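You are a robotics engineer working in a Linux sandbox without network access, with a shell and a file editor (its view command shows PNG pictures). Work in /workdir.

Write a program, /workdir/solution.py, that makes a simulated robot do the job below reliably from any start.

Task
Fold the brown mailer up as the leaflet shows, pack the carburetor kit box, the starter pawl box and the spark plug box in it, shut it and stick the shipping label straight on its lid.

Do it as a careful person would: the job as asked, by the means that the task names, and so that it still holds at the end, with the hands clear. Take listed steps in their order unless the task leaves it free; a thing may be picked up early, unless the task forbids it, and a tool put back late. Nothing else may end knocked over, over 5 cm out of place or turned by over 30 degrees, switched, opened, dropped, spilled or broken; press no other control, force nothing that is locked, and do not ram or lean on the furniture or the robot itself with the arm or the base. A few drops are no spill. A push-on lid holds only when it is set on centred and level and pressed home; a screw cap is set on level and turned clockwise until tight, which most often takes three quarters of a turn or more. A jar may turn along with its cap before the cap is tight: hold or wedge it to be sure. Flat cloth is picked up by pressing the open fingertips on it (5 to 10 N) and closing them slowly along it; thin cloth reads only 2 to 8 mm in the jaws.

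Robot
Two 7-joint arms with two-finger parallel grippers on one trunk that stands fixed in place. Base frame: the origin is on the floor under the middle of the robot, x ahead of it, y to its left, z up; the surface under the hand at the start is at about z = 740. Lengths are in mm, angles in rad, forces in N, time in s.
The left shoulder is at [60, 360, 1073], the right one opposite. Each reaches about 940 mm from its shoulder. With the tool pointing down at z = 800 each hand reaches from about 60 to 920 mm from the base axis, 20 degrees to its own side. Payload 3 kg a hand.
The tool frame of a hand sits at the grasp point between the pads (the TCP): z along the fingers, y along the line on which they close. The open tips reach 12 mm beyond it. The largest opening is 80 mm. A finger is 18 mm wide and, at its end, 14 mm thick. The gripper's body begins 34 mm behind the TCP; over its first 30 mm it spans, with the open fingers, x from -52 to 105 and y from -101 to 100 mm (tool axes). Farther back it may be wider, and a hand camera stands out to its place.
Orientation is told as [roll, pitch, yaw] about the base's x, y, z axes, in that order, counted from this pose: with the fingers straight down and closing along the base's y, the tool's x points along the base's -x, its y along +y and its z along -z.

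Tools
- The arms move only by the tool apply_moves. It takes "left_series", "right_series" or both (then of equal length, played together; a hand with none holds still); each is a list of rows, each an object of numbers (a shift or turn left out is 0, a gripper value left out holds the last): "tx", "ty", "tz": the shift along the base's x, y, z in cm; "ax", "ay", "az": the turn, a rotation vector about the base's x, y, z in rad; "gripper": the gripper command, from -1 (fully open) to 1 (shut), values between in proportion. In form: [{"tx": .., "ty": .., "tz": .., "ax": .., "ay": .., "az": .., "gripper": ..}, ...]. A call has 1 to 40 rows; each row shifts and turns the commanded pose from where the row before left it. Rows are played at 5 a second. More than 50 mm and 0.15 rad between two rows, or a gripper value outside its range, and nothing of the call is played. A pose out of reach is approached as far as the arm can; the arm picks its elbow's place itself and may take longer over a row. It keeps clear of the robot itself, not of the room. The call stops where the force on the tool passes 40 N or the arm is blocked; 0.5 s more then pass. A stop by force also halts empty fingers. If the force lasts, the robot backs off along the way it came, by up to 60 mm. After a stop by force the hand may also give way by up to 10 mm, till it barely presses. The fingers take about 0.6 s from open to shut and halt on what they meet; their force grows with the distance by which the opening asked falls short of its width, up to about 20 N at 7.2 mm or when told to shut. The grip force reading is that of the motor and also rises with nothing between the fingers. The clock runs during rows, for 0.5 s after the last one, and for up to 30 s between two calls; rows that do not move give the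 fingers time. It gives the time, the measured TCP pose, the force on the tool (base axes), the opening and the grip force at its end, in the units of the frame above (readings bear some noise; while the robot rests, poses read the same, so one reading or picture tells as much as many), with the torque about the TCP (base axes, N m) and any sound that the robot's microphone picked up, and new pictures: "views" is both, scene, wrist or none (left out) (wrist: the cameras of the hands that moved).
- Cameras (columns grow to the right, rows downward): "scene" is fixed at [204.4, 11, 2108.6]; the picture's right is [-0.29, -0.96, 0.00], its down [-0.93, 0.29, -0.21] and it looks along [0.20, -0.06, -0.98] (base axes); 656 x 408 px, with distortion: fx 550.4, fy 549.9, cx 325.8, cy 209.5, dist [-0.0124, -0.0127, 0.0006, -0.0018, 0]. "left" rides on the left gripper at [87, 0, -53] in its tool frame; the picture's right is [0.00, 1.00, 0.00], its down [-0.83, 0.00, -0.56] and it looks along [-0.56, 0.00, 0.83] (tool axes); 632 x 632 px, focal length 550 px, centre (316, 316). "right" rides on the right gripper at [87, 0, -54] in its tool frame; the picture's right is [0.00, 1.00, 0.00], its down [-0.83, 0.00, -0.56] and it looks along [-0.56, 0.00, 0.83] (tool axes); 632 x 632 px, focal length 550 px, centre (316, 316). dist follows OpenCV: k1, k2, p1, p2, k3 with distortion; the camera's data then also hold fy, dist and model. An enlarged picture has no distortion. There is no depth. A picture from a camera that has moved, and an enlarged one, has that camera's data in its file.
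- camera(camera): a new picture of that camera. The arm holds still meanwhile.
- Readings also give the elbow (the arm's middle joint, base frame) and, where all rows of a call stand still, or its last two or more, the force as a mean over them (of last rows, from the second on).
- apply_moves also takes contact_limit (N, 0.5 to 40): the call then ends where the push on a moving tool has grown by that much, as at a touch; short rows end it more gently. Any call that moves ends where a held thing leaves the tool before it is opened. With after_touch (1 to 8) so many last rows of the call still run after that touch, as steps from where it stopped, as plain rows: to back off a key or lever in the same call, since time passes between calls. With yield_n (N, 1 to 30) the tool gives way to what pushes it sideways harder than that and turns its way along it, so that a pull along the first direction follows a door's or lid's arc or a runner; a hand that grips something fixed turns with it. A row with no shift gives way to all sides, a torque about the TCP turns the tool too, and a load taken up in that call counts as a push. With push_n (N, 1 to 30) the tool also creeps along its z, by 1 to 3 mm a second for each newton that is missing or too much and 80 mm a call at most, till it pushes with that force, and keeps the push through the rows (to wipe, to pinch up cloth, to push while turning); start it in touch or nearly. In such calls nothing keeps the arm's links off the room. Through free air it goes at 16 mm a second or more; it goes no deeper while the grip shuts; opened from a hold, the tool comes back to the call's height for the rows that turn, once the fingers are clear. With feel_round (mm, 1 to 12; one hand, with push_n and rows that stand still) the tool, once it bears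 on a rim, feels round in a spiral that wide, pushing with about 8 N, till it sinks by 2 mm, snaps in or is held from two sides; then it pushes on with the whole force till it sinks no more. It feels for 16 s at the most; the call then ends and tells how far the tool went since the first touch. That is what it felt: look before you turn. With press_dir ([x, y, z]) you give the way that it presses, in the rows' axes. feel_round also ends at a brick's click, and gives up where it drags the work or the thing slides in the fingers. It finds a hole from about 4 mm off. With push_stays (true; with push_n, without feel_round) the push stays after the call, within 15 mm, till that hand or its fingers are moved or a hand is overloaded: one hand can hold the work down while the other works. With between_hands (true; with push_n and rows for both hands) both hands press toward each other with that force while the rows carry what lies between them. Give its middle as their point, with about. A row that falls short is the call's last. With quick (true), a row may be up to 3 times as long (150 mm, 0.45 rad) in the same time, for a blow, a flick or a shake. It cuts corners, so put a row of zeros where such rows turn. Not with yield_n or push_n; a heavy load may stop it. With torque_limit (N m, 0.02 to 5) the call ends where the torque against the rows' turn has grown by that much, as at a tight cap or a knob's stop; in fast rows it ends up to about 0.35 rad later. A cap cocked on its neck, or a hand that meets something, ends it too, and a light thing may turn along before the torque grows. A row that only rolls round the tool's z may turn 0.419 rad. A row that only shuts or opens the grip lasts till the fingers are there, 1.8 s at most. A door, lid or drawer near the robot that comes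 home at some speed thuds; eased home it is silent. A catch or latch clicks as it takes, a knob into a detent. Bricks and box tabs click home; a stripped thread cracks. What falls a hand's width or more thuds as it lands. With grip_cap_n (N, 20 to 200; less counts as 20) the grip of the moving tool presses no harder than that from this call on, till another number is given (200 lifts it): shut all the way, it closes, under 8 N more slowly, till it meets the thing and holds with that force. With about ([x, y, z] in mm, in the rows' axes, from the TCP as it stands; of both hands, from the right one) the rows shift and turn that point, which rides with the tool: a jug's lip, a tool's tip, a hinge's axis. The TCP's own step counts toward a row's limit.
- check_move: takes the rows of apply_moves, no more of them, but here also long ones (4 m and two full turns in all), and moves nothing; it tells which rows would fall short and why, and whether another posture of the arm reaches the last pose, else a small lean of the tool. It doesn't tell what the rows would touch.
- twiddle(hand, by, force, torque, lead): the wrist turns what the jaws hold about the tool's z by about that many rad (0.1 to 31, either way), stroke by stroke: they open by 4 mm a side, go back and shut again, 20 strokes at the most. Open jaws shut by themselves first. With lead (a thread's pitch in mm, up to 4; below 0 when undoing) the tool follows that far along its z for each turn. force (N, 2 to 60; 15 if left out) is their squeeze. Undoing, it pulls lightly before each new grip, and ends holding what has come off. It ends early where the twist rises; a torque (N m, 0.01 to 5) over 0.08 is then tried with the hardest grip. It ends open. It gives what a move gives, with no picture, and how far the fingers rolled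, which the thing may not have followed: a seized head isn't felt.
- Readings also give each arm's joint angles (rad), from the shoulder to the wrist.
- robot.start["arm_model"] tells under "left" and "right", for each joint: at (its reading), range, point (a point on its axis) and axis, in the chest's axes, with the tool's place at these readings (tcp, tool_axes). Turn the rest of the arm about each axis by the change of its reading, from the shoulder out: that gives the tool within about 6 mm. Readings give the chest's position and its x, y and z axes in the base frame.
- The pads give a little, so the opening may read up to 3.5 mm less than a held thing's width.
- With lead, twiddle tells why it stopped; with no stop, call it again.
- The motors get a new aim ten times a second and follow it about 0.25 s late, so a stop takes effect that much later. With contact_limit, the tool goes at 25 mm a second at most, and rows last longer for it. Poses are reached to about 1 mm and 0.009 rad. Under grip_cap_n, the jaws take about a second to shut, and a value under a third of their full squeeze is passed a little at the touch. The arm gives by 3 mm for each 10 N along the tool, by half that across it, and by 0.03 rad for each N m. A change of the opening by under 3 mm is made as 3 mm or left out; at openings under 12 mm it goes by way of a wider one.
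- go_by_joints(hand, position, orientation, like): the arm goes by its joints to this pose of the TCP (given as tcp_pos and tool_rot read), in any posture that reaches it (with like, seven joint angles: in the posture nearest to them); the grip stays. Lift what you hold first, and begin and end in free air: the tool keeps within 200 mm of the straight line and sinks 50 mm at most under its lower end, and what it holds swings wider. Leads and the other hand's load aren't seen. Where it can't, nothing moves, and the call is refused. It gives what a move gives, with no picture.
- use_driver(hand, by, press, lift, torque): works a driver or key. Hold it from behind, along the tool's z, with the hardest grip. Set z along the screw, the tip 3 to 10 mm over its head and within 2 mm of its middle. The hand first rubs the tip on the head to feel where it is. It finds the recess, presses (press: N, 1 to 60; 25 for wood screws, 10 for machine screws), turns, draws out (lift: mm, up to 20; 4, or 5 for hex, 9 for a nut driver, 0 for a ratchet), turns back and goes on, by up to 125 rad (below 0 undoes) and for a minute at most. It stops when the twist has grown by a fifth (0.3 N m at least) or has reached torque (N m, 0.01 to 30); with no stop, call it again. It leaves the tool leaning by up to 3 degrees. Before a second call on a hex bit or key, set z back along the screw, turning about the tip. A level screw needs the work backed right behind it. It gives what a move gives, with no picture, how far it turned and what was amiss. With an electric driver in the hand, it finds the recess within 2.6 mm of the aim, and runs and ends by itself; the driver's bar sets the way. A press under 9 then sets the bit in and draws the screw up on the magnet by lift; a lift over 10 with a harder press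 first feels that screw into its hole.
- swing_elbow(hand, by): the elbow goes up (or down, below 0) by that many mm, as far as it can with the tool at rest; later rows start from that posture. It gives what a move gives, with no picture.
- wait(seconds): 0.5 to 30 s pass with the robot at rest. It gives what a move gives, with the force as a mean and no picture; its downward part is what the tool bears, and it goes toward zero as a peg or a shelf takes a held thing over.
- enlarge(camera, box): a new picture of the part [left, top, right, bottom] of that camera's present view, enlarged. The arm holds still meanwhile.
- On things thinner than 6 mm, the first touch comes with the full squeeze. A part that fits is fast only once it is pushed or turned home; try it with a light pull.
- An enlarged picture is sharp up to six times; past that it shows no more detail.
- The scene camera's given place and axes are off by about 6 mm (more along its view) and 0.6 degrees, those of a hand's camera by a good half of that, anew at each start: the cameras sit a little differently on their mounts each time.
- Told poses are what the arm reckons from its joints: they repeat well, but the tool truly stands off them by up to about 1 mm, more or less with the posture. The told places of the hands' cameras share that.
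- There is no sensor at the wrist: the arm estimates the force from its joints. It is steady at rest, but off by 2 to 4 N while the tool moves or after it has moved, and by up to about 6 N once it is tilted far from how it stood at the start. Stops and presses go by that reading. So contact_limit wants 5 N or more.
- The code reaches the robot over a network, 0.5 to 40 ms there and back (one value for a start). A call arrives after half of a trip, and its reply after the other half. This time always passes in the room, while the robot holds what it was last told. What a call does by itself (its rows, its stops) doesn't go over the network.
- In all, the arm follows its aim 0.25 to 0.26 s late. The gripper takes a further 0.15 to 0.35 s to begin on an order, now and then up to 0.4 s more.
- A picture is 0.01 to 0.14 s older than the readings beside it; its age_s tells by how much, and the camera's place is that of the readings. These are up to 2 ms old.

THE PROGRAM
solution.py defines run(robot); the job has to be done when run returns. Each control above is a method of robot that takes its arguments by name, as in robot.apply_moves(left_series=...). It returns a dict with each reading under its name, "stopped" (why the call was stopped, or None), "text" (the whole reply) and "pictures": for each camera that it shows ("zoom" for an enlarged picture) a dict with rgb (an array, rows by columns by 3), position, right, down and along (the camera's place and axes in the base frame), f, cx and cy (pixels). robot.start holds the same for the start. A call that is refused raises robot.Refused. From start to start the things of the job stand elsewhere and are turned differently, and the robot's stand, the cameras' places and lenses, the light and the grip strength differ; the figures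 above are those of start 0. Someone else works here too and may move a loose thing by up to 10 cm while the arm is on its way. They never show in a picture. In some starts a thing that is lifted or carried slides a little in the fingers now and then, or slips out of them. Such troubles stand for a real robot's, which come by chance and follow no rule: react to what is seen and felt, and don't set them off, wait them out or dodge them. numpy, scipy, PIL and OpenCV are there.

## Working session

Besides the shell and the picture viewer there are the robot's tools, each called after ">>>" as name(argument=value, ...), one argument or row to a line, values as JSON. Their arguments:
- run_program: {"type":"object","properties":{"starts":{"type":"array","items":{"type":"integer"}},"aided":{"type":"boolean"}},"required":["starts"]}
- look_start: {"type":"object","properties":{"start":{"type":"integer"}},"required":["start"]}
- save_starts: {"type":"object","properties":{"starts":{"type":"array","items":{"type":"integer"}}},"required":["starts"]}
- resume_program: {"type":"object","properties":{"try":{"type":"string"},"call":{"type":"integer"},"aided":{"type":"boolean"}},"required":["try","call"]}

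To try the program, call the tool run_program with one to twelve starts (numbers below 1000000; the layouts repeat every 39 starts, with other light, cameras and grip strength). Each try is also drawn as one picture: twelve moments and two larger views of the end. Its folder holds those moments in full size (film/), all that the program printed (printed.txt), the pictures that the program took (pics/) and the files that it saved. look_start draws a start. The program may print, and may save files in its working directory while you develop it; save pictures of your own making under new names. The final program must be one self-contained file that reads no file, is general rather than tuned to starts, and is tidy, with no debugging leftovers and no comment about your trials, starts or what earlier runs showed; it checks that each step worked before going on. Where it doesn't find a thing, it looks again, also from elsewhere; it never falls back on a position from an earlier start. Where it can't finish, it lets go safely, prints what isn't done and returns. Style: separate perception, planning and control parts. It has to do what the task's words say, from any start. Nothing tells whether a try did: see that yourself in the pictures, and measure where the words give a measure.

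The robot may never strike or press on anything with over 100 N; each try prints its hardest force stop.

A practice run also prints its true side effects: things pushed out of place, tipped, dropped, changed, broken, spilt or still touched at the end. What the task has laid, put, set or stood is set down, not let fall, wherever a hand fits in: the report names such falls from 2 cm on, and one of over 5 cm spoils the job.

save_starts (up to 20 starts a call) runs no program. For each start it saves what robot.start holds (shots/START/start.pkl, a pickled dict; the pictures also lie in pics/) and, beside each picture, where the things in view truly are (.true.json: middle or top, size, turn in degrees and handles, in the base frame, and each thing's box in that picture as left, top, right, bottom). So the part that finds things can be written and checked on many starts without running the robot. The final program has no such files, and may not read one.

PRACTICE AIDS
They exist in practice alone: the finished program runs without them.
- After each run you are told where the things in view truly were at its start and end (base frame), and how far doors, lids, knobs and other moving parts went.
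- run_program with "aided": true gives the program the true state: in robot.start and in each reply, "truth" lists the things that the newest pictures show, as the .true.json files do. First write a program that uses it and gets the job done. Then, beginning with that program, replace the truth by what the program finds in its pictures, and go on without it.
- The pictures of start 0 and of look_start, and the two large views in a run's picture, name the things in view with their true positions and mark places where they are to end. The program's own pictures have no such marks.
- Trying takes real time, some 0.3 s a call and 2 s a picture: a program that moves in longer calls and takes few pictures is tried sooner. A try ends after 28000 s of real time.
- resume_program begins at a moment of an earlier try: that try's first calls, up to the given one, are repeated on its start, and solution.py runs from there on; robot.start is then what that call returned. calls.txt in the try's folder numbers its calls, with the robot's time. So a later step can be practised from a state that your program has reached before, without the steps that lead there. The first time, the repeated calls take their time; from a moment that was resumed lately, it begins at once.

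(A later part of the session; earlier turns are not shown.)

```bash
cd /workdir && sed -n 420,720p src/50_job.py
```

```text
        self.look({"back wall": 75, "lid": -22})
        self.check("back wall", 60)

    # ---- the ears and the sides

    def fold_ear(self, hand, end):
        self.bring_to(self.places.sides)
        other, ear = OTHER[hand], f"{hand} {ENDS[end]} ear"
        frame, wall, first = self.frame(hand), self.fold(f"{ENDS[end]} wall"), self.fold(ear) - 8
        start = on_ear(frame, end, wall, first, 7)
        self.arms.travel(hand, start.drawn_back(130), swivel=55 if end > 0 else 30)
        if end > 0:
            self.press(other, strip_holder(self.frame(other), 0), 12)
        else:
            held = self.pinch(other)
            self.arms.go(other, wall_pinch(held, 0) + -3.5 * Z)
        self.arms.go(hand, *[start.drawn_back(distance) for distance in (95, 60, 36, 20, 9, 0)])
        self.arms.go(hand, *[on_ear(frame, end, wall, angle) for angle in range(0, 151, 15) if angle > first], step=8)
        self.arms.wait(6)
        self.arms.go(hand, *[on_ear(frame, end, wall, angle) for angle in (130, 110, 90, 70)],
                     on_ear(frame, end, wall, 70, 6), step=12)
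        self.arms.go(hand, self.arms.aim[hand].drawn_back(65), step=25)
        self.stand_by(hand)
        if end > 0:
            self.arms.lift(other, 130)
        else:
            self.unpinch(other, held)
        self.look({ear: 88, "back wall": min(self.fold("back wall"), 68)})
        self.check(ear, 72)

    def raise_side(self, hand, held):
        """The other hand tips the mailer, so that a finger gets under the side strip."""
        frame, other = self.frame(hand), OTHER[hand]
        self.arms.move({other: [wall_pinch(held, 0, roll) for roll in (4, 8, 12, 12, 12, 12)],
                        hand: [under_strip(frame, *place) for place in
                               ((250, 110), (250, 100), (250, 90), (250, 80), (242, 65), (224, 65))]},
                       step=10, turn=4, carrying=True)
        self.arms.move({other: [wall_pinch(held, 0, roll) for roll in (8, 4, 0)],
                        hand: [under_strip(frame, u, 65) for u in (223, 220, 216)]}, turn=2, carrying=True)
        self.arms.go(hand, *[on_side(frame, *key) for key in SIDE_RAISING], step=8)

    def square_back_wall(self, hand):
        """Press on a back ear's top edge, which draws the back wall upright; returns the way to let it go."""
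        frame, wall = self.frame(hand), self.fold("back wall")
        self.arms.travel(hand, on_ear_top(frame, wall, 70) + frame.way(0, -25), on_ear_top(frame, wall, 35))
        self.arms.go(hand, on_ear_top(frame, wall, 8), step=9)
        self.arms.bear(hand, 14, push_stays=True)
        offset = self.arms.aim[hand].p - on_ear_top(frame, wall).p
        self.arms.bear(hand, 14, *[on_ear_top(frame, angle) + offset for angle in (*np.linspace(wall, 90, 8)[1:], 90)],
                       push_stays=True)
        return [on_ear_top(frame, angle, above) + offset for angle, above in ((85, 3), (80, 8), (80, 90))]

    def lock_side(self, hand):
        """Squeeze the doubled wall, and press it down with the palm till its tabs snap in."""
        frame = self.frame(hand)
        for height in (33, 29, 37):
            self.arms.go(hand, *[squeezing(frame, height, width) for width in (31, 31, 26, 22, 18, 14, 14, 14, 14)],
                         step=7, turn=5)
            self.arms.go(hand, frame.pose(98, 0, 28.5, width=14), *[round_side(frame, 28.5, 0)] * 5, turn=5)
            if 7 < self.arms.width(hand) < 11.5:
                break
            self.arms.grip(hand, 24)
        else:
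            raise Failed("the inner wall does not come down")
        self.arms.go(hand, *[round_side(frame, height, 7) for height in (25, 22, 20, 19, 19, 19, 17.5, 17.5)])
        self.arms.go(hand, *[round_side(frame, 17.5, 12)] * 5)
        self.arms.go(hand, *[self.arms.aim[hand].grip(30)] * 4, frame.pose(96, 0, 130, width=30),
                     frame.pose(170, -10, 150, width=30), step=25)

    def is_locked(self, hand):
        outer, top, inner = (self.fold(f"{hand} {part}") for part in STRIP)
        return outer > 82 and top + inner > 160

    def roll_side(self, hand):
        other, (outer, top, inner) = OTHER[hand], [f"{hand} {part}" for part in STRIP]
        if self.is_locked(hand):
            return
        first, clicks = not self.is_locked(other), self.arms.clicks
        self.bring_to(self.places.sides)
        self.arms.travel(hand, under_strip(self.frame(hand), 255, 135))
        held = self.pinch(other)
        self.look()
        self.raise_side(hand, held)
        if first:
            self.arms.go(hand, *[on_side(self.frame(hand), *key) for key in SIDE_CREASING], step=10)
            self.unpinch(other, held)
            letting_go = self.square_back_wall(other)
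            self.look({"back wall": 91, outer: 39, top: 2, inner: 2})
        self.arms.go(hand, *[on_side(self.frame(hand), *key) for key in (SIDE_RAISING[-1], *SIDE_OVER_EARS)],
                     step=7, turn=5)
        if first:
            self.arms.go(other, *letting_go, step=20)
        self.arms.go(hand, *[on_side(self.frame(hand), *key) for key in SIDE_DOWN], step=5, turn=5)
        self.lock_side(hand)
        if not first:
            self.unpinch(other, held)
        self.stand_by(hand, other)
        self.look({"back wall": 85, outer: 90, top: 90, inner: 90})
        if self.arms.clicks > clicks and self.fold(outer) > 82:
            self.mailer = self.mailer.folded({top: 87, inner: 92})
        if not self.is_locked(hand):
            raise Failed("the inner wall has not locked")

    # ---- the lid

    def pinch_flap(self, hand, outward):
        frame = self.frame(hand)
        pinch = functools.partial(flap_pinch, frame, outward, Lid.of(self.mailer), self.fold("tuck flap"))
        self.arms.travel(hand, pinch(100, 50) + frame.way(90, -30), pinch(85, 50), swivel=40)
        self.confirm()
        self.arms.go(hand, pinch(30, 50), step=15)
        self.arms.go(hand, *[pinch(30, width) for width in (20, 20, 0, 0, 0, 0, 0)])
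        if not 1.5 < self.arms.width(hand) < 4.5:
            raise Failed("the fingers missed the tuck flap")

    def release_flap(self, hand):
        opened = self.arms.aim[hand].grip(40)
        self.arms.go(hand, *[opened] * 4, opened.drawn_back(60), step=20)
        self.arms.go(hand, opened.drawn_back(70) + self.frame(hand).way(130, -20))

    def fold_wing(self, hand):
        self.stand_by(*HANDS)
        self.bring_to(self.places.packing)
        wing, frame, lid = f"{hand} lid wing", self.frame(hand), Lid.of(self.mailer)
        first = self.fold(wing) - 18
        self.pinch_flap(OTHER[hand], 15)
        self.arms.travel(hand, on_wing(frame, lid, first, 90) + frame.way(40, -20), on_wing(frame, lid, first, 60),
                         swivel=62)
        self.arms.go(hand, on_wing(frame, lid, first), step=15)
        self.arms.go(hand, *[on_wing(frame, lid, angle) for angle in range(0, 151, 15) if angle > first], step=9)
        self.arms.wait(5)
        self.arms.go(hand, *[on_wing(frame, lid, angle) for angle in (130, 110, 90, 75)],
                     on_wing(frame, lid, 75, 70), step=14)
        self.arms.go(hand, self.arms.aim[hand] + frame.way(110, -60))
        self.stand_by(hand)
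        self.release_flap(OTHER[hand])
        self.stand_by(OTHER[hand])
        self.look({wing: 88, "lid": self.fold("lid")})
        self.check(wing, 80)

    def hold_rim(self, hand):
        frame = self.frame(hand)
        self.arms.travel(hand, rim_holder(frame, 120) + frame.way(20, -10), swivel=40)
        self.confirm()
        self.arms.go(hand, rim_holder(frame, 80), step=9)
        self.arms.hold_down(hand, 18, 8)

    def fold_flap(self):
        hand, holder = lid_hands(self.mailer)
        frame, lid, first = self.frame(hand), Lid.of(self.mailer), self.fold("tuck flap")
        self.hold_rim(holder)
        self.pinch_flap(hand, -10)
        pinch = functools.partial(flap_pinch, frame, -10, radius=30, width=0)
        self.arms.go(hand, *[pinch(lid.at(np.interp(flap - first, (0, 50), (lid.slope, 47))), flap)
                             for flap in range(10, 111, 10) if flap > first])
        self.arms.wait(4)
        self.arms.go(hand, *[pinch(lid.at(slope), flap) for slope, flap in ((49, 100), (52, 85), (56, 68))])
        opened = self.arms.aim[hand].grip(36)
        self.arms.go(hand, *[opened] * 4, opened.drawn_back(55), step=20)
        self.look({"lid": 56 - lid.wall, "tuck flap": 65})
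        self.check("tuck flap", 45)

    def tuck_in(self, hand):
        """Swing the lid down with its flap held folded, till the flap is behind the front wall."""
        frame, lid = self.frame(hand), Lid(90, Lid.of(self.mailer).slope)
        flap = np.clip(self.fold("tuck flap"), 52, 70)
        self.arms.travel(hand, peg(frame, lid.at(max(lid.slope, 85)), flap, 25, 60), peg(frame, lid, flap, 25, 45),
                         peg(frame, lid, flap, 25, 20), swivel=40)
        slopes = np.linspace(lid.slope, np.clip(135, lid.slope, lid.slope + 18), 4)
        self.arms.go(hand, *[peg(frame, lid.at(slope), angle, loose) for slope, angle, loose in
                             zip(slopes, (flap, 85, 100, 114), (25, 16, 8, 2))], step=8)
        self.arms.go(hand, *[peg(frame, lid.at(slope), 116) for slope in (100, 110, 120, 130, 140, 150, 155, 160)
                             if slope > slopes[-1]], step=9)
        pegged = self.arms.aim[hand]
        _, v, z = frame.local(pegged.p + pegged.axes @ vec(0, -SIDE[hand] * pegged.width / 2, TIP))
        self.arms.go(hand, on_lid(frame, v - 3, z - 3, 24), on_lid(frame, -28, 80, 10), step=4)

    def shut_lid(self):
        hand, holder = lid_hands(self.mailer)
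        if self.arms.force(holder)[2] < 9:
            self.hold_rim(holder)
        frame = self.frame(hand)
        if Lid.of(self.mailer).slope < 156:
            self.tuck_in(hand)
        else:
            self.arms.travel(hand, on_lid(frame, -32, 150))
        self.arms.go(hand, on_lid(frame, -32, 72), step=4)
        self.arms.go(hand, on_lid(frame, -32, 65), step=2)
        self.arms.go(hand, on_lid(frame, -32, 140), step=20)
        self.arms.lift(holder, 80)
        self.stand_by(*HANDS)
        self.look({"back wall": 90, "lid": 90, "tuck flap": 90})
        if Lid.of(self.mailer).slope < 170:
            raise Failed("the lid stays open")

    # ---- the label

    def take_label(self):
        """Nip the label by the end that overhangs the feeder."""
        self.arms.travel("right", viewing_pose("right", self.label.origin[:2], 90, 230))
        view, expected = self.eyes.take("right"), self.label
        frame = self.label = self.search(find_label, [view, self.eyes.take("scene")], "right")
        if np.linalg.norm(frame.origin - expected.origin) > 25:
            raise Failed("the label feeder has been moved")
        self.label_print = print_map(view, frame.origin, frame.axes)
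        nip = plan_nip(self.arms.kinematics["right"], frame)
        v, z = -50 + 14 * sin(nip.lean), -14 * cos(nip.lean) - 3
        width = (4 - z) / sin(nip.lean)
        self.arms.travel("right", nip.pose(frame, -45, 110, width), ready_for=nip.pose(frame, -40, -13))
        offset = find_print(self.eyes.take("right"), self.label_print, frame.origin, frame.axes)
        if offset is None or abs(offset).max() > 5:
            raise Failed("the label feeder has been moved")
        self.arms.go("right", nip.pose(frame, v - 22, z + 30, width), nip.pose(frame, v - 22, z, width), step=20)
        self.arms.go("right", nip.pose(frame, v, z, width), step=6)
        self.arms.go("right", nip.pose(frame, v, z + 9, width), nip.pose(frame, v, z + 14, width / 2),
                     *[nip.pose(frame, v + 2, z + 18)] * 4, step=5)
        self.arms.go("right", *[nip.pose(frame, *place) for place in ((-30, 30), (-15, 70), (-5, 130))], step=12)
        if find_print(self.eyes.take("right"), self.label_print, frame.origin, frame.axes) is not None:
            raise Failed("the label stays on the feeder")
        self.nip = nip

    def show_label(self):
        """Hold the label over the lid, and see how it sits in the fingers."""
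        place = label_place(self.mailer)
        self.stand_by("left")
        self.arms.travel("right", self.nip.pose(place, -9, 125), ready_for=self.nip.pose(place, -37, 14))
        self.look()
        self.arms.travel("left", dabbing(place, 95, 175, 15), ready_for=dabbing(place, 36, 0))
        offset = find_print(self.eyes.take("left"), self.label_print, *self.nip.label_at(place, -9, 125), LABEL_SAG)
        self.nip = None if offset is None else self.nip.slid(*offset)
        if self.nip is None:
            raise Failed("the label is not in the fingers")
        self.confirm()

    def lay_label(self):
        """Lay the far end first. The glue holds on to the lower finger, so the left hand pins the label down."""
        if self.label_laid:
            return
        if self.nip is None:
            self.take_label()
        self.show_label()
        place, nipped = label_place(self.mailer), self.nip.pose
        self.arms.go("right", nipped(place, -9, 90), step=15)
        self.nip, self.label_laid = None, True
        self.arms.go("right", *[nipped(place, *spot) for spot in ((-9, 75), (-19, 50), (-37, 14))], step=8)
        self.arms.go("left", dabbing(place, 65, 70), dabbing(place, 36, 22), dabbing(place, 36, 9), step=20)
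        self.arms.hold_down("left", 12, 8)
        self.arms.go("right", *[nipped(place, -37, 14, 16)] * 4, nipped(place, -69, 16, 16),
                     nipped(place, -99, 40, 16), step=7)
        self.arms.lift("right", 110)
        self.stand_by("right")

    def label_offset(self):
        """How far the label on the lid is from its place (across, along, turn)."""
        place = label_place(self.mailer)
        offset = find_print(self.views[0], self.label_print, place.origin, place.axes, reach=40)
        if offset is None:
            raise Failed("the label is not on the lid")
        return offset

    def press_label(self):
        """Dab the label down from the end that sticks already."""
        place = label_place(self.mailer)
        if self.arms.aim["left"].p[2] > place.origin[2] + 40:
            self.arms.travel("left", dabbing(place, 36, 90))
        for v in (24, 8, -8, -24, -36, -47):
            self.arms.go("left", self.arms.aim["left"] + 12 * Z, dabbing(place, v, 8), step=15)
            self.arms.bear("left", 8)
        self.arms.lift("left", 100)
        self.stand_by("left")
        self.look()
        across, along, turn = self.label_offset()
        if abs(turn) > 6 or abs(along) > 11 or abs(across) > 28:
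            raise Failed("the label is askew or off the lid's edge")


def carry_out(job, steps):
    """Do the steps in turn, each with a few attempts; returns those that are not done."""
    for index, step in enumerate(steps):
        for attempt in range(ATTEMPTS):
            try:
                if attempt and job.mailer:
                    job.look_again(step.creases)
                step.action()
                break
            except Failed as failure:
                print(f"Trying to {step.name}: {failure}")
                job.back_off(isinstance(failure, Blocked))
        else:
            return steps[index:]
    return []


def run(robot):
    job = Job(robot)
    undone = carry_out(job, job.steps())
    print("Not done: " + "; ".join(step.name for step in undone) if undone else "The job is done.")
```

```bash
cd /workdir && cat src/40_control.py src/28_eyes.py src/25_things.py src/90_dev.py
```

```text
# ======================================================================================
# Control
# ======================================================================================

DOWNWARD = {"press_dir": [0, 0, -1]}


class Blocked(Failed):
    """A hand has run into something."""


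class Arms:
    """Moves the hands through poses and keeps the newest readings."""

    def __init__(self, robot):
        self.robot = robot
        self.readings = dict(robot.start)
        chest = vec(*robot.start["chest position"])
        self.kinematics = {hand: Kinematics(robot.start["arm_model"][hand], hand, chest) for hand in HANDS}
        self.aim = {hand: self.pose(hand) for hand in HANDS}
        self.clicks = 0                  # how often a click has been heard
        self.trail = []                  # the rows played since a hand was last in free air

    def call(self, control, **arguments):
        reply = getattr(self.robot, control)(**arguments)
        self.readings.update(reply)
        self.clicks += bool(re.search(r"^heard.*click", reply["text"], re.MULTILINE))
        return reply

    def pose(self, hand):
        axes = Rotation.from_euler("xyz", self.readings[f"{hand}_tool_rot"]).as_matrix() @ FINGERS_DOWN
        return Pose.from_axes(hand, self.readings[f"{hand}_tcp_pos"], axes, self.width(hand))

    def width(self, hand):
        return self.readings[f"{hand}_grip_width"]

    def force(self, hand):
        return vec(*self.readings[f"{hand}_wrist_force"])

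    def joints(self, hand):
        return vec(*self.readings[f"{hand}_joint angles"])

    def wait(self, seconds):
        self.call("wait", seconds=seconds)

    def resume_from_measured(self, hand):
        self.aim[hand] = self.pose(hand).grip(self.aim[hand].width)

    def _rows(self, paths, step, turn):
        """The poses of each hand, row by row, beginning with the present ones."""
        rows = {hand: [self.aim[hand]] for hand in paths}
        for index in range(max(map(len, paths.values()))):
            legs = {hand: (rows[hand][-1], path[min(index, len(path) - 1)]) for hand, path in paths.items()}
            count = max(1, *(int(np.ceil(share - 1e-6)) for start, end in legs.values() for share in (
                np.linalg.norm(end.p - start.p) / step,
                np.linalg.norm([end.yaw - start.yaw, *(end.lean - start.lean)]) / turn)))
            for hand, (start, end) in legs.items():
                rows[hand] += [start.toward(end, (row + 1) / count) for row in range(count)]
        return rows

    @staticmethod
    def _series(poses):
        return [dict(zip(("tx", "ty", "tz", "ax", "ay", "az", "gripper"), map(float, (
            *(end.p - start.p) / 10, *Rotation.from_matrix(end.axes @ start.axes.T).as_rotvec(),
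            np.clip(1 - end.width / 40, -1, 1))))) for start, end in zip(poses, poses[1:])]

    def move(self, paths, step=40, turn=8, carrying=False, **options):
        """Play a list of poses for each given hand; returns whether `contact_limit` ended it early."""
        rows = self._rows(paths, step, turn)
        while min(map(len, rows.values())) > 1:
            played = {hand: poses[:41] for hand, poses in rows.items()}
            reply = self.call("apply_moves", **{f"{hand}_series": self._series(poses)
                                                for hand, poses in played.items()}, **options)
            stop, short = reply["stopped"] or "", "out of reach" in reply["text"]
            row = re.search(r"row (\d+)", stop)
            done = int(row[1]) if row else 40
            self.trail = [] if "push_n" in options else [
                *self.trail, {hand: poses[:done] for hand, poses in played.items()}]
            for hand, poses in played.items():
                self.aim[hand] = poses[min(done, len(poses) - 1)]
                if stop or short or "push_n" in options:
                    self.resume_from_measured(hand)
            if "left the tool" in stop:
                if carrying:
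                    raise Failed("the fingers have lost their hold")
                rows = self._rows({hand: poses[done:] for hand, poses in rows.items()}, step, turn)
            elif stop and "contact_limit" in options:
                return True
            elif stop or short and any(np.linalg.norm(self.aim[hand].p - played[hand][-1].p) > 12 for hand in rows):
                raise Blocked(stop or "a pose is out of reach")
            else:
                rows = {hand: poses[40:] for hand, poses in rows.items()}
        return False

    def forget_trail(self):
        self.trail = []

    def retrace(self):
        """Go back the way the hands came."""
        for rows in self.trail[::-1]:
            self.move({hand: poses[::-1] for hand, poses in rows.items()})

    def go(self, hand, *poses, **options):
        return self.move({hand: poses}, **options)

    def grip(self, hand, width, rows=4, **options):
        return self.go(hand, *[self.aim[hand].grip(width)] * rows, **options)

    def lift(self, hand, height):
        self.go(hand, self.aim[hand] + 12 * Z, self.aim[hand] + height * Z, step=30)
        self.resume_from_measured(hand)
        self.forget_trail()

    def bear(self, hand, force, *poses, **options):
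        """Press straight down along the poses, or where the hand is."""
        self.go(hand, *poses or [self.aim[hand]] * 8, push_n=force, **DOWNWARD, **options)

    def hold_down(self, hand, force, rows=12):
        """Press straight down from close above, and keep pressing while the other hand works."""
        self.bear(hand, force, *[self.aim[hand]] * rows, push_stays=True)
        self.bear(hand, force, *[self.aim[hand] + self.force(hand) * vec(0.35, 0.35, 0)] * 4, push_stays=True)
        if self.force(hand)[2] < force / 2:
            raise Failed(f"the {hand} hand finds nothing to press on")

    def _by_joints(self, hand, pose, joints, halvings=2):
        """Go to a posture, in shorter legs if it is refused; returns whether the hand got there."""
        angles = Rotation.from_matrix(pose.axes @ FINGERS_DOWN).as_euler("xyz")
        try:
            reply = self.call("go_by_joints", hand=hand, position=pose.p.tolist(),
                              orientation=angles.tolist(), like=joints.tolist())
        except self.robot.Refused:
            arm, middle = self.kinematics[hand], (self.joints(hand) + joints) / 2
            halfway = Pose.from_axes(hand, *arm.forward(middle)[:2], pose.width)
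            halfway += max(min(self.aim[hand].p[2], pose.p[2]) - halfway.p[2], 0) * Z
            return (halvings > 0 and abs(middle - joints).max() > 0.2
                    and self._by_joints(hand, halfway, arm.reach(middle, halfway), halvings - 1)
                    and self._by_joints(hand, pose, joints, halvings - 1))
        self.aim[hand], self.trail = pose.grip(self.aim[hand].width), []
        if reply["stopped"]:
            self.resume_from_measured(hand)
            raise Failed(reply["stopped"])
        return True

    def unfold(self, hand, pose, swivel=45):
        """Go from any posture to a pose high in free air, with the elbow out."""
        joints = self.kinematics[hand].posture(pose, swivel)
        for share in (0.5, 1.0):
            if self._by_joints(hand, pose, joints):
                break
            self.go(hand, self.aim[hand].toward(pose, share))
        else:
            self._by_joints(hand, pose, joints)

    def travel(self, hand, *path, swivel=45, ready_for=None):
        """Go through free air along the poses, into a posture that suits the last one or `ready_for`."""
        if abs(path[-1].width - self.aim[hand].width) > 0.5:
            self.grip(hand, path[-1].width, 1)
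        poses = [self.aim[hand]]
        for end in path:
            start = poses[-1]
            count = int(max(6, np.linalg.norm(end.p - start.p) / 15, abs(end.yaw - start.yaw) / 6))
            poses += [start.toward(end, (index + 1) / count) for index in range(count)]
        arm = self.kinematics[hand]
        goal = arm.reach(arm.posture(ready_for or path[-1], swivel), path[-1])
        stops = arm.route(self.joints(hand), goal, poses)
        if stops is None:
            self.go(hand, self.aim[hand] + 40 * Z)
            stops = [(pose + 90 * Z, arm.reach(goal, pose + 90 * Z, 10)) for pose in path] + [(path[-1], goal)]
        for pose, joints in stops:
            if not self._by_joints(hand, pose, joints):
                self.go(hand, pose.grip(self.aim[hand].width))


class Eyes:
    """Takes pictures, and knows each camera's colour cast and mounting error."""

    def __init__(self, arms):
        self.arms = arms
        self.errors = {camera: np.zeros(6) for camera in CAMERA_SPREAD}
        self.tones = {}
        self.overview = None

    def _view(self, camera, picture):
        mount = np.eye(3) if camera == "scene" else self.arms.pose(camera).axes
        view = View(camera, picture, mount, robot_spheres(self.arms))
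        if camera not in self.tones:
            self.tones[camera] = table_tone(view).astype(np.float32)
        view.tone -= self.tones[camera]
        view.correct(self.errors[camera])
        return view

    def take(self, camera):
        view = self._view(camera, self.arms.call("camera", camera=camera)["pictures"][camera])
        if camera == "scene":
            self.overview = view
        return view

    def close_up(self, points, margin=50):
        """The part of the scene camera's view around some points, enlarged."""
        pixels = self.overview.project(np.concatenate([points + margin * way for way in (X, -X, Y, -Y)]))
        size = np.array(self.overview.clear.shape[::-1])
        low = np.clip(pixels.min(0), 0, size - 40)
        box = [int(edge) for edge in (*low, *np.clip(pixels.max(0), low + 40, size))]
        return self._view("scene", self.arms.call("enlarge", camera="scene", box=box)["pictures"]["zoom"])

    def around(self, mailer):
        return [self.close_up(mailer.corners), self.take("left"), self.take("right")]

    def calibrate(self, views, blank):
        """Fit the cameras' errors to views of the flat blank; returns the blank, or None."""
        errors = dict(self.errors)
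        fit = fit_outline(views, blank, {}, errors, (25, 12, 6, 3, 3))
        if fit.share < 0.6:
            return None
        self.errors = errors
        return fit.mailer


def box_pixels(view, name):
    """Where the picture has the colour of the named box."""
    red, green, blue = np.moveaxis(view.tone, -1, 0)
    match = {"carburetor kit box": (red - green < -0.2) & (green - blue < -0.28) & (blue > -1.5),
             "starter pawl box": (red - green > 0.4) & (red - 2 * green + blue > 0.3) & (red > -1.5),
             "spark plug box": (green - blue > 0.55) & (2 * green - red - blue > 0.42) & (red > -1.2)}[name]
    return cv2.morphologyEx(match.astype(np.uint8), cv2.MORPH_CLOSE, np.ones((3, 3)))


def fit_box(view, contour, name, floor):
    """The box whose outline best fits a contour, on whichever face it lies, and the misfit in mm."""
    compass = np.array([(cos(angle), sin(angle)) for angle in range(0, 360, 12)]).T
    extents = (contour @ compass).max(0) + 0.5
    (x, y), sides, yaw = cv2.minAreaRect(view.ground(contour, floor + 12)[:, :2].astype(np.float32))
    scale = view.focal[0] / view.depth(vec(x, y, floor))
    length, width, height = BOX_SIZES[name]
    fits = []
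    for size, unlikely in (((length, width, height), 0), ((length, height, width), 0.7),
                           ((width, height, length), 0.7)):
        fit = least_squares(
            lambda place: ((view.project(Box(*place, size, floor).corners) @ compass).max(0) - extents) / scale,
            (x, y, yaw + 90 * (sides[1] > sides[0])), loss="soft_l1", max_nfev=12)
        fits.append((Box(*fit.x, size, floor), abs(fit.fun).mean() + unlikely))
    return min(fits, key=lambda fit: fit[1])


def find_box(views, name, edge, floor=TABLE, tolerance=1.5):
    """The named box from the view that shows it best; None if no view shows it well."""
    sightings = []
    for view in views:
        for contour in cv2.findContours(box_pixels(view, name), cv2.RETR_EXTERNAL, cv2.CHAIN_APPROX_SIMPLE)[0]:
            contour = cv2.convexHull(contour)[:, 0].astype(float)
            on_table = view.ground(contour, floor + 12)[:, :2].astype(np.float32)
            x, y = on_table.mean(0)
            if 700 < cv2.contourArea(on_table) < 9000 and edge < x < edge + 620 and abs(y) < 600:
                box, misfit = fit_box(view, contour, name, floor)
                pixel = view.depth(box.corners[0]) / view.focal[0]
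                hidden = view.sample(view.clear, view.project(box.corners)[None]).min() < 0.9
                if misfit < tolerance + pixel and not (hidden and box.size != BOX_SIZES[name]):
                    sightings.append((misfit + pixel / 2 + 2 * hidden, box))
    return min(sightings, key=lambda sighting: sighting[0])[1] if sightings else None


def box_in_mailer(views, name, mailer):
    """Whether a view shows the box's colour within the mailer's walls."""
    for view in views:
        rows, columns = np.nonzero(box_pixels(view, name) * view.clear)
        u, v, _ = mailer.frame.local(view.ground(np.c_[columns, rows], TABLE + 20)).T
        pixel = view.depth(mailer.frame.origin) / view.focal[0]
        if np.sum((abs(u) < 90) & (abs(v) < 58)) * pixel ** 2 > 400:
            return True
    return False


def refine_label(views, images, frame):
    """The label near a guess, in images where it is lighter than what is around it; or None."""
    for cell, span, yaws in ((2.0, 15, np.arange(-15, 16, 3)), (0.7, 4, np.arange(-2.5, 2.6, 0.5))):
        xs, ys = (np.arange(middle - span - 72, middle + span + 72, cell) for middle in frame.origin[:2])
        rim = [(LABEL + np.sign(LABEL) * grow * (2 * cell + 1.5), weight) for grow, weight in ((1, -1), (0, 1), (-1, 0))]
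        x, y, yaw, score = best_match(merged_map(views, images, xs, ys, FEEDER_TOP), rim, xs, ys, frame.yaw + yaws)
        frame = Frame((x, y), yaw, height=FEEDER_TOP)
    return frame if score > 0.2 else None


def find_label(views):
    """The label on its dark feeder; its frame's v points from the free end to the feeder."""
    xs, ys = np.arange(280, 1000, 4.0), np.arange(-680, 100, 4.0)
    images = [np.clip(view.tone[..., 1] / 0.4, -1.5, 1.5) for view in views]
    evidence = merged_map(views, images, xs, ys, FEEDER_TOP)
    x, y, yaw, score = best_match(evidence, [(FEEDER, -1), (LABEL, 1)], xs, ys, range(-180, 180, 8))
    return refine_label(views, images, Frame((x, y), yaw)) if score > 0.55 else None


PRINT_CELL = 0.5


def print_map(view, middle, axes, margin=0, sag=0):
    """The fine detail of a picture, drawn on a label whose far end hangs down by `sag`."""
    u, v = np.meshgrid(*(np.arange(-half - margin, half + margin, PRINT_CELL) for half in (35, 47)))
    pixels = view.project(middle + np.stack([u, v, -sag * (np.maximum(v + 17, 0) / 67) ** 1.5], -1) @ axes.T)
    tone = view.sample(view.tone[..., 1], pixels)
    detail = cv2.GaussianBlur(tone, (0, 0), 2) - cv2.GaussianBlur(tone, (0, 0), 6)
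    return np.clip(detail, -0.12, 0.12) * (view.sample(view.clear, pixels) > 0.99)


def find_print(view, known, middle, axes, sag=0, reach=25):
    """How far the label with a known print is from a place (across, along, turn); None if it is not there."""
    matches = []
    for angle in range(-24, 25):
        turn = rotation(Z, angle)
        scores = cv2.matchTemplate(print_map(view, middle, axes @ turn, reach, sag), known, cv2.TM_CCORR)
        _, score, _, spot = cv2.minMaxLoc(scores)
        matches.append((score / np.sum(known ** 2), *turn[:2, :2] @ (vec(*spot) * PRINT_CELL - reach), angle))
    score, *offset = max(matches)
    global LASTP;LASTP=vec(score,*offset)
    return vec(*offset) if score > 0.3 else None


# ---- development shim
import pickle, base64, zlib, traceback, sys, time
np.set_printoptions(precision=1, suppress=True, linewidth=220)
def short(n): return n.replace('left ','L').replace('right ','R').replace(' wall','').replace('wall ','').replace('front ear','fe').replace('back ear','be').replace('lid wing','wg').replace(' flap','')
class Tap:
    def __init__(s, robot, n=0, T=None):
        s.r = robot; s.n = n; s.Refused = robot.Refused; s.start = dict(robot.start); s.T = T or {}; s.trace = []; s.log = open('log.txt', 'w'); s.note('start', robot.start)
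    def say(s, *a): print(f'#{s.n} {s.clock:.0f}s', *a, file=s.log, flush=True)
    def note(s, name, r, kw={}):
        s.clock = r.get('clock', getattr(s, '__dict__').get('clock', 0)); f = sys._getframe(2); L = []
        while f:
            if isinstance(f.f_locals.get('self'), Workplace): L.append(f'{f.f_code.co_name}:{f.f_lineno}')
            f = f.f_back
        now = {t['name'].replace('brown mailer ', ''): {**t, 'n': s.n} for t in r.get('truth') or []}; s.T.update(now)
        notes = [l[:120] for l in r.get('text', '').split('\n') if l.startswith('heard') or 'out of reach' in l] + ([f"STOP {r['stopped'][:150]}"] if r.get('stopped') else [])
        s.trace.append(dict(n=s.n, call=name, at=L, truth=now, notes=notes, hands=[h for h in HANDS if h + '_series' in kw or kw.get('hand') == h], **{k: v for k, v in r.items() if k.startswith(('left', 'right', 'clock'))}))
        if notes: s.say(L[:1], *notes)
        return r
    def __getattr__(s, name):
        def f(**kw):
            s.n += 1
            try: return s.note(name, getattr(s.r, name)(**kw), kw)
            except s.Refused as e: s.say('REFUSED', name, kw.get('hand'), np.array(kw.get('position', 0)), str(e)[:160]); raise
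        return f
def true_mailer(T, old=None):
    m = T['brown mailer']; folds = dict(old.folds) if old else dict.fromkeys(CREASES, 0.)
    folds.update({k: T[k]['now'] for k in CREASES if k in T})
    M = Mailer(*m['centre'][:2], m['yaw'], folds); new = [k for k in CREASES if k in T and T[k].get('n') == m.get('n')]
    def res(v):
        pl = Mailer(*v, folds).placements(); r = [v[0] - M.x, v[1] - M.y, v[2] - M.yaw]
        for k in new:
            R, t = pl[k]; a = np.array(T[k]['axis']); d = R[:, :2] @ PANELS[k].pivot + t - T[k]['pivot']; w = R[:, :2] @ PANELS[k].axis
            if PANELS[k].parent == 'base' or max(abs(f) for f in folds.values()) < 2:
                r += list(np.cross(a, w)[2:] * 100)
                mid = np.array(PANELS[k].pivot, float)
                if k.startswith(('left','right')): mid[1] = {'ont ear': -94, 'ack ear': 94, 'id wing': 184}.get(k[-7:], 0)
                r += [np.cross(R[:, :2] @ mid + t - T[k]['pivot'], w)[2]]
        return r
    return Mailer(*least_squares(res, M[:3]).x, folds)

def describe(m): return f'{m.x:.1f} {m.y:.1f} {m.yaw:.1f} ' + ' '.join(f'{short(k)}={v:.0f}' for k, v in m.folds.items() if abs(v) > 1.5)
class DevEyes(Eyes):
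    def _view(s, camera, picture):
        v = super()._view(camera, picture)
        v.raw = (camera, {**picture, 'rgb': cv2.imencode('.jpg', picture['rgb'][..., ::-1], [1, 97, cv2.IMWRITE_JPEG_SAMPLING_FACTOR, cv2.IMWRITE_JPEG_SAMPLING_FACTOR_444])[1]}, v.mount, robot_spheres(s.arms))
        s.shots.append((s.arms.robot.n, v.raw)); return v
real_track = track_mailer; real_print = find_print
def run(robot):
    global track_mailer
    now = robot.start if 'left_tcp_pos' in robot.start else robot.wait(seconds=0.5)
    state = min(STATES, key=lambda st: np.linalg.norm(vec(*st['tcp']) - now['left_tcp_pos']) + np.linalg.norm(vec(*st['tcp2']) - now['right_tcp_pos']) + abs(st['clock'] - now['clock']) / 10 * (st['clock'] > 0)) if now['clock'] > 1 else None
    tap = Tap(robot, *((state['n'] + (now is not robot.start), state['T']) if state else ()))
    if state: tap.start.update({**now, **state['start']})
    job = Job(tap); job.eyes = eyes = DevEyes(job.arms); eyes.shots = []; looks = []; states = []
    if state:
        job.mailer = Mailer(*state['mailer']); job.edge = state['edge']; job.label = Frame(*state['label'], height=FEEDER_TOP); job.places = state['places'] and WorkPlaces(*state['places'])
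        job.boxes = {k: Box(*b) for k, b in state['boxes'].items()}; eyes.errors, eyes.tones = state['errors'], state['tones']
        job.arms.aim = {h: Pose(*p) for h, p in state['aim'].items()}; eyes.take('scene')
    def track(views, expected, worked, *more):
        T = {k: t for k, t in tap.T.items() if t['n'] >= tap.n - len(views) + 1}
        true = true_mailer({'brown mailer': tap.T['brown mailer'], **T}, expected) if T else None
        seen = None if TRUTH == 2 else real_track(views, expected, worked, *more)
        looks.append(dict(n=tap.n, step=step, by=sys._getframe(1).f_code.co_name, views=[v.raw for v in views], expected=tuple(expected), worked=worked, true=true and tuple(true), listed=list(T), errors=dict(eyes.errors), tones=dict(eyes.tones)))
        if sys._getframe(1).f_code.co_name != 'confirm' or TRUTH < 2: tap.say('true' if true else 'seen', describe(true or seen) if true or seen else None, *(['| miss', vec(*seen[:3]) - true[:3], {short(k): round(seen.folds[k] - true.folds[k]) for k in CREASES if k in T and abs(seen.folds[k] - true.folds[k]) > 3}] if seen and true else ['| LOST'] if TRUTH < 2 and not seen else []))
        return true if TRUTH and true else seen
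    track_mailer = track
    global find_print
    def fp(*a, **k):
        r = real_print(*a, **k); t = tap.T.get('shipping label'); tap.say('print', sys._getframe(1).f_code.co_name, np.round(LASTP, 2).tolist(), 'true', t and (vec(*t['centre']) - a[2]) @ a[3], t and round(wrap(t['yaw'] - bearing(*a[3][:2, 0])), 1)); return r
    find_print = fp
    def wrapped(i, name, f):
        def g():
            nonlocal step
            step = i; tap.say(f'--- {i} {name}'); m = job
            if i: states.append(dict(step=i, n=tap.n, clock=tap.clock, tcp=m.arms.readings['left_tcp_pos'], tcp2=m.arms.readings['right_tcp_pos'], T=dict(tap.T), start={k: tap.start[k] for k in ('arm_model', 'chest position')}, mailer=tuple(m.mailer), edge=m.edge, label=(m.label.origin, m.label.yaw), places=m.places and tuple(m.places), boxes={k: tuple(b) for k, b in m.boxes.items()}, errors=eyes.errors, tones=eyes.tones, aim={h: tuple(p) for h, p in m.arms.aim.items()}))
            try: f()
            except Failed as e: tap.say('FAILED', e); raise
        return g
    step = 0; steps = [st._replace(action=wrapped(i, st.name, st.action)) for i, st in enumerate(job.steps())][state['step'] if state else 0:UNTIL]
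    try: print('undone', [st.name for st in carry_out(job, steps)][:1], f'{tap.clock:.0f}s')
    except Exception: print(traceback.format_exc()[-600:])
    pickle.dump(dict(trace=tap.trace, looks=looks, shots=eyes.shots, errors=eyes.errors, tones=eyes.tones, edge=job.edge), open('dump.pkl', 'wb')); pickle.dump(states, open('states.pkl', 'wb'))
```

```bash
cd /workdir && cat src/10_geometry.py
```

```text
"""Fold a roll-end mailer, pack three boxes in it, shut it and stick a label on its lid.

The file has five parts: geometry, perception, planning, control and the job itself.
Lengths are in mm, forces in N and angles in degrees (joint angles in rad).
"""
import functools
import itertools
import re
from typing import NamedTuple

import cv2
import numpy as np
from scipy.optimize import least_squares
from scipy.spatial.transform import Rotation


class Failed(Exception):
    """A step did not come out as it should."""


# ======================================================================================
# Geometry
# ======================================================================================

X, Y, Z = np.eye(3)
TABLE = 740.0                            # height of the table top
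HANDS = ("left", "right")
SIDE = {"right": 1, "left": -1}
OTHER = {"left": "right", "right": "left"}
TIP = 12.2                               # the fingertips lie this far beyond the TCP
FINGER = 13.3                            # thickness of a fingertip along the closing line
FINGERS_DOWN = np.diag([-1.0, 1.0, -1.0])


def vec(*values):
    return np.array(values, float)


def sin(angle):
    return np.sin(np.radians(angle))


def cos(angle):
    return np.cos(np.radians(angle))


def bearing(x, y):
    return np.degrees(np.arctan2(y, x))


def wrap(angle, middle=0.0, period=360.0):
    """The equivalent of an angle that lies nearest to `middle`."""
    return (angle - middle + period / 2) % period - period / 2 + middle


def unit(vector):
    return np.asarray(vector, float) / np.linalg.norm(vector)


def rotation(axis, angle):
    x, y, z = unit(axis)
    cross = np.array([[0, -z, y], [z, 0, -x], [-y, x, 0]])
    return np.eye(3) + sin(angle) * cross + (1 - cos(angle)) * cross @ cross


def tilt_matrix(lean):
    """The turn that tips an upright thing by |lean| degrees toward the direction of `lean`."""
    return Rotation.from_rotvec(np.radians(vec(-lean[1], lean[0], 0))).as_matrix()


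def rectangle(left, right, near, far):
    return np.array([(left, near), (right, near), (right, far), (left, far)], float)


class Pose(NamedTuple):
    """A hand: its TCP, its turn about the vertical, its lean and its opening."""

    p: np.ndarray
    yaw: float
    lean: np.ndarray
    width: float

    @classmethod
    def from_axes(cls, hand, p, axes, width):
        up = -axes[:, 2]
        level = np.hypot(*up[:2])
        lean = up[:2] / max(level, 1e-9) * bearing(up[2], level)
        upright = tilt_matrix(lean).T @ axes @ FINGERS_DOWN
        return cls(np.array(p, float), wrap(bearing(*upright[:2, 0]), 90 * SIDE[hand]), lean, width)

    @property
    def axes(self):
        return tilt_matrix(self.lean) @ rotation(Z, self.yaw) @ FINGERS_DOWN

    def __add__(self, shift):
        return self._replace(p=self.p + shift)

    def grip(self, width):
        return self._replace(width=width)

    def drawn_back(self, distance):
        return self + -distance * self.axes[:, 2]

    def toward(self, goal, share):
        return Pose(self.p + (goal.p - self.p) * share, self.yaw + (goal.yaw - self.yaw) * share,
                    self.lean + (goal.lean - self.lean) * share, goal.width)


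class Frame:
    """Level axes of a thing: u to its right, v to its back, z up.

    The frame `of` the left hand mirrors u, so that one plan serves both hands.
    """

    def __init__(self, origin, yaw, side=1, height=TABLE):
        self.origin = vec(origin[0], origin[1], height)
        self.yaw, self.side = yaw, side
        self.axes = rotation(Z, yaw) * vec(side, 1, 1)

    def of(self, hand):
        return Frame(self.origin, self.yaw, SIDE[hand], self.origin[2])

    @property
    def hand(self):
        return "right" if self.side > 0 else "left"

    def moved(self, u, v=0.0):
        return Frame(self.point(u, v), self.yaw, self.side, self.origin[2])

    def point(self, u, v, z=0.0):
        return self.origin + self.way(u, v, z)

    def way(self, u, v, z=0.0):
        return self.axes @ vec(u, v, z)

    def local(self, points):
        return (points - self.origin) @ self.axes

    def outline(self, corners):
        return np.asarray(corners, float) @ self.axes[:2, :2].T + self.origin[:2]

    def pose(self, u, v, z, turn=0, lean=(0, 0), width=0, at=(0, 0, TIP)):
        """The pose that has the tool's point `at` at (u, v, z).

        The camera is before the fingers (-v) at turn 0, outside them at 90 and behind them at 180.
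        """
        pose = Pose(self.point(u, v, z), self.yaw + 90 + self.side * turn, self.way(*lean)[:2], width)
        return pose + -pose.axes @ (vec(*at) * vec(1, self.side, 1))

    def aimed(self, place, along, closing, width, at=(0, 0, TIP)):
        """The pose that has `at` at `place`, with given ways of the fingers and the closing line."""
        z = unit(self.way(*along))
        y = self.way(*closing) * self.side
        y = unit(y - z * (y @ z))
        axes = np.c_[np.cross(y, z), y, z]
        p = self.point(*place) - axes @ (vec(*at) * vec(1, self.side, 1))
        return Pose.from_axes(self.hand, p, axes, width)


class Panel(NamedTuple):
    """A stiff part of the flat blank, hinged to its parent."""

    parent: str
    pivot: tuple
    axis: tuple
    outline: np.ndarray


CARD = 2.8                               # thickness of the board
WALL_CREASE = 61.7                       # the front and back creases, from the middle
SIDE_CREASE = 99.0
EAR_CREASE = 95.3
WING_CREASE = 87.5
WALL = 64.8                              # height of the walls, crease to crease
LID = 119.0
FLAP = 58.5
RIM = 67.0                               # height of the folded box


def blank_panels():
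    flap = [(82.3, 245.5), (82.3, 284), (76.4, 298), (62.3, 304)]
    panels = {
        "base": Panel("", (0, 0), (1, 0), rectangle(-99, 99, -61.7, 61.7)),
        "front wall": Panel("base", (0, -61.7), (-1, 0), rectangle(-95.3, 95.3, -126.3, -61.7)),
        "back wall": Panel("base", (0, 61.7), (1, 0), rectangle(-95.3, 95.3, 61.7, 126.5)),
        "lid": Panel("back wall", (0, 126.5), (1, 0), rectangle(-87.5, 87.5, 126.5, 245.5)),
        "tuck flap": Panel("lid", (0, 245.5), (1, 0), np.r_[flap, np.array(flap[::-1]) * (-1, 1)]),
    }
    ear = np.array([(95.3, 64.5), (152, 64.5), (152, 108), (128, 122), (95.3, 124)])
    wing = [(87.5, 129.5), (101, 133), (115, 142), (127, 155), (142.3, 180), (142.3, 219), (87.5, 239)]
    inner = [(170.5, -58.5), (232.3, -55.7), (235, -44), (235, 44), (232.3, 55.7), (170.5, 58.5)]
    for hand, side in SIDE.items():
        for name, parent, crease, outline in (
                ("front ear", "front wall", 95.3, ear * (1, -1)),
                ("back ear", "back wall", 95.3, ear),
                ("outer wall", "base", 99, rectangle(99, 164, -62.8, 62.8)),
                ("wall top", f"{hand} outer wall", 164, rectangle(164, 170.5, -60, 60)),
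                ("inner wall", f"{hand} wall top", 170.5, inner),
                ("lid wing", "lid", 87.5, wing)):
            panels[f"{hand} {name}"] = Panel(parent, (side * crease, 0), (0, -side),
                                             np.array(outline) * (side, 1))
    return panels


PANELS = blank_panels()
CREASES = tuple(PANELS)[1:]


class Mailer(NamedTuple):
    """Where the mailer is and how far each crease is folded."""

    x: float
    y: float
    yaw: float
    folds: dict

    @classmethod
    def flat(cls, x, y, yaw):
        return cls(x, y, yaw, dict.fromkeys(CREASES, 0.0))

    @property
    def frame(self):
        return Frame((self.x, self.y), self.yaw)

    def folded(self, folds):
        return self._replace(folds={**self.folds, **folds})

    def placements(self):
        """For each panel, the turn and shift that take it from the flat blank to the base frame."""
        placed = {"base": (rotation(Z, self.yaw), vec(self.x, self.y, TABLE + CARD / 2))}
        for name in CREASES:
            panel = PANELS[name]
            turn, shift = placed[panel.parent]
            folded = turn @ rotation((*panel.axis, 0), self.folds[name])
            placed[name] = (folded, shift + (turn - folded)[:, :2] @ panel.pivot)
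        return placed

    def polygons(self):
        return {name: PANELS[name].outline @ turn[:, :2].T + shift
                for name, (turn, shift) in self.placements().items()}

    @property
    def corners(self):
        return np.concatenate(list(self.polygons().values()))

    @property
    def outline(self):
        return cv2.convexHull(self.corners[:, :2].astype(np.float32))[:, 0]


BOX_SIZES = {"carburetor kit box": (75, 50, 17),
             "starter pawl box": (60, 42, 17),
             "spark plug box": (88, 24, 22)}


class Box(NamedTuple):
    """A small box: its middle, the way of its length, its size as it lies, and what it lies on."""

    x: float
    y: float
    yaw: float
    size: tuple
    floor: float = TABLE

    def shifted(self, shift):
        return self._replace(x=self.x + shift[0], y=self.y + shift[1])

    @property
    def outline(self):
        length, width = self.size[0] / 2, self.size[1] / 2
        return Frame((self.x, self.y), self.yaw).outline(rectangle(-length, length, -width, width))

    @property
    def corners(self):
        return np.array([(*corner, self.floor + z) for corner in self.outline for z in (0, self.size[2])])


LABEL = rectangle(-38, 38, -50, 50)      # in the label's own frame
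FEEDER = rectangle(-60, 60, -28, 92)
FEEDER_TOP = 815.0


class Kinematics:
    """One arm's joints, from the model that the robot gives."""

    def __init__(self, model, hand, chest):
        self.side = SIDE[hand]
        self.zero = np.array(model["at"])
        self.low, self.high = np.array(model["range"]).T
        self.low[1] = 0                  # the shoulder is kept on one side of its singular posture
        self.points = np.array(model["point"]) + chest
        self.joint_axes = [unit(axis) for axis in model["axis"]]
        self.tcp = np.array(model["tcp"]) + chest
        self.tool_axes = Rotation.from_matrix(np.array(model["tool_axes"]).T).as_matrix()

    def forward(self, joints):
        """The TCP, the tool's axes, and a point and the axis of each joint."""
        turn, shift, points, axes = np.eye(3), np.zeros(3), [], []
        for point, axis, angle in zip(self.points, self.joint_axes, np.degrees(joints - self.zero)):
            points.append(turn @ point + shift)
            axes.append(turn @ axis)
            turn = turn @ rotation(axis, angle)
            shift = points[-1] - turn @ point
        return turn @ self.tcp + shift, turn @ self.tool_axes, np.array(points), np.array(axes)

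    def swivel(self, joints):
        """How far the elbow is swung outward from straight up."""
        points = self.forward(joints)[2]
        line, elbow = unit(points[4] - points[0]), points[3] - points[0]
        up = unit(Z - line * line[2])
        return bearing(elbow @ up, elbow @ np.cross(line, up) * self.side)

    def room(self, joints):
        """The least distance of a joint from its limits, the elbow's bend aside."""
        return np.delete(np.minimum(joints - self.low, self.high - joints), 3).min()

    def ease(self, joints, pose):
        """The room of these joint angles, less what they miss the pose by."""
        return (min(self.room(joints), 1.5 * (self.high[3] - joints[3]))
                - 20 * np.linalg.norm(self._linearised(joints, pose)[1]))

    def _linearised(self, joints, pose):
        tcp, tool, points, axes = self.forward(joints)
        error = np.r_[(pose.p - tcp) / 300, Rotation.from_matrix(pose.axes @ tool.T).as_rotvec()]
        return np.r_[np.cross(axes, tcp - points).T / 300, axes.T], error

    def reach(self, joints, pose, rounds=4):
        """The joint angles near the given ones that put the tool at the pose."""
        for _ in range(rounds):
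            jacobian, error = self._linearised(joints, pose)
            change = jacobian.T @ np.linalg.solve(jacobian @ jacobian.T + 1e-3 * np.eye(6), error)
            joints = joints + change / max(1, abs(change).max() / 0.4)
        return joints

    def posture(self, pose, swivel):
        """Joint angles for a pose, with the elbow as near to `swivel` as the joints' ranges allow."""
        azimuth = np.arctan2(360 + pose.p[1] * self.side, pose.p[0] - 60)
        guess = vec(azimuth - 1, 0.75, 0.9, 2.4, -1.2, 0.65, azimuth + 0.8 - np.radians(pose.yaw * self.side))
        joints = self.reach(guess, pose, 14)
        for _ in range(40):
            free = np.linalg.svd(self._linearised(joints, pose)[0])[2][-1]
            now = self.swivel(joints)
            step = np.clip((swivel - now) / (self.swivel(joints + free * 0.01) - now) * 0.01, -0.08, 0.08)
            if self.room(joints + step * free) < 0.25:
                if self.room(joints) >= 0.25:
                    break
                step = np.sign(self.room(joints + free * 0.01) - self.room(joints)) * (
                    0.08 if self.room(joints) < 0.15 else 0.03)
            joints = self.reach(joints + step * free, pose, 1)
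            if abs(step) < 0.005:
                break
        return self.reach(joints, pose, 2)

    def route(self, start, goal, poses):
        """Few (pose, joint angles) stops between which joint motion stays close to the poses.

        None if the arm would have to flip over on the way.
        """
        if len(poses) == 2:
            return [(poses[1], goal)] if abs(goal - start).max() < 0.85 else None
        postures = np.linspace(start, goal, len(poses))
        passed = np.array([self.forward(joints)[0] for joints in postures])
        gaps = np.linalg.norm(passed[:, None] - [pose.p for pose in poses], axis=2)
        strays = np.maximum(gaps.min(0), gaps.min(1))[1:-1]
        if strays.max() < 14:
            return [(poses[-1], goal)]
        stop = 1 + np.argmax(strays)
        middle = self.reach(postures[stop], poses[stop], 10)
        first, second = self.route(start, middle, poses[:stop + 1]), self.route(middle, goal, poses[stop:])
        return first and second and first + second


def slack(hand, pose):
    """How much farther the arm could stretch at this pose."""
    along = pose.axes[:, 2]
    flange = pose.p - 207 * along - vec(60, -360 * SIDE[hand], 1073)
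    axial = flange @ along
    return 719 - np.hypot(axial, np.linalg.norm(flange - axial * along) - 88)
```

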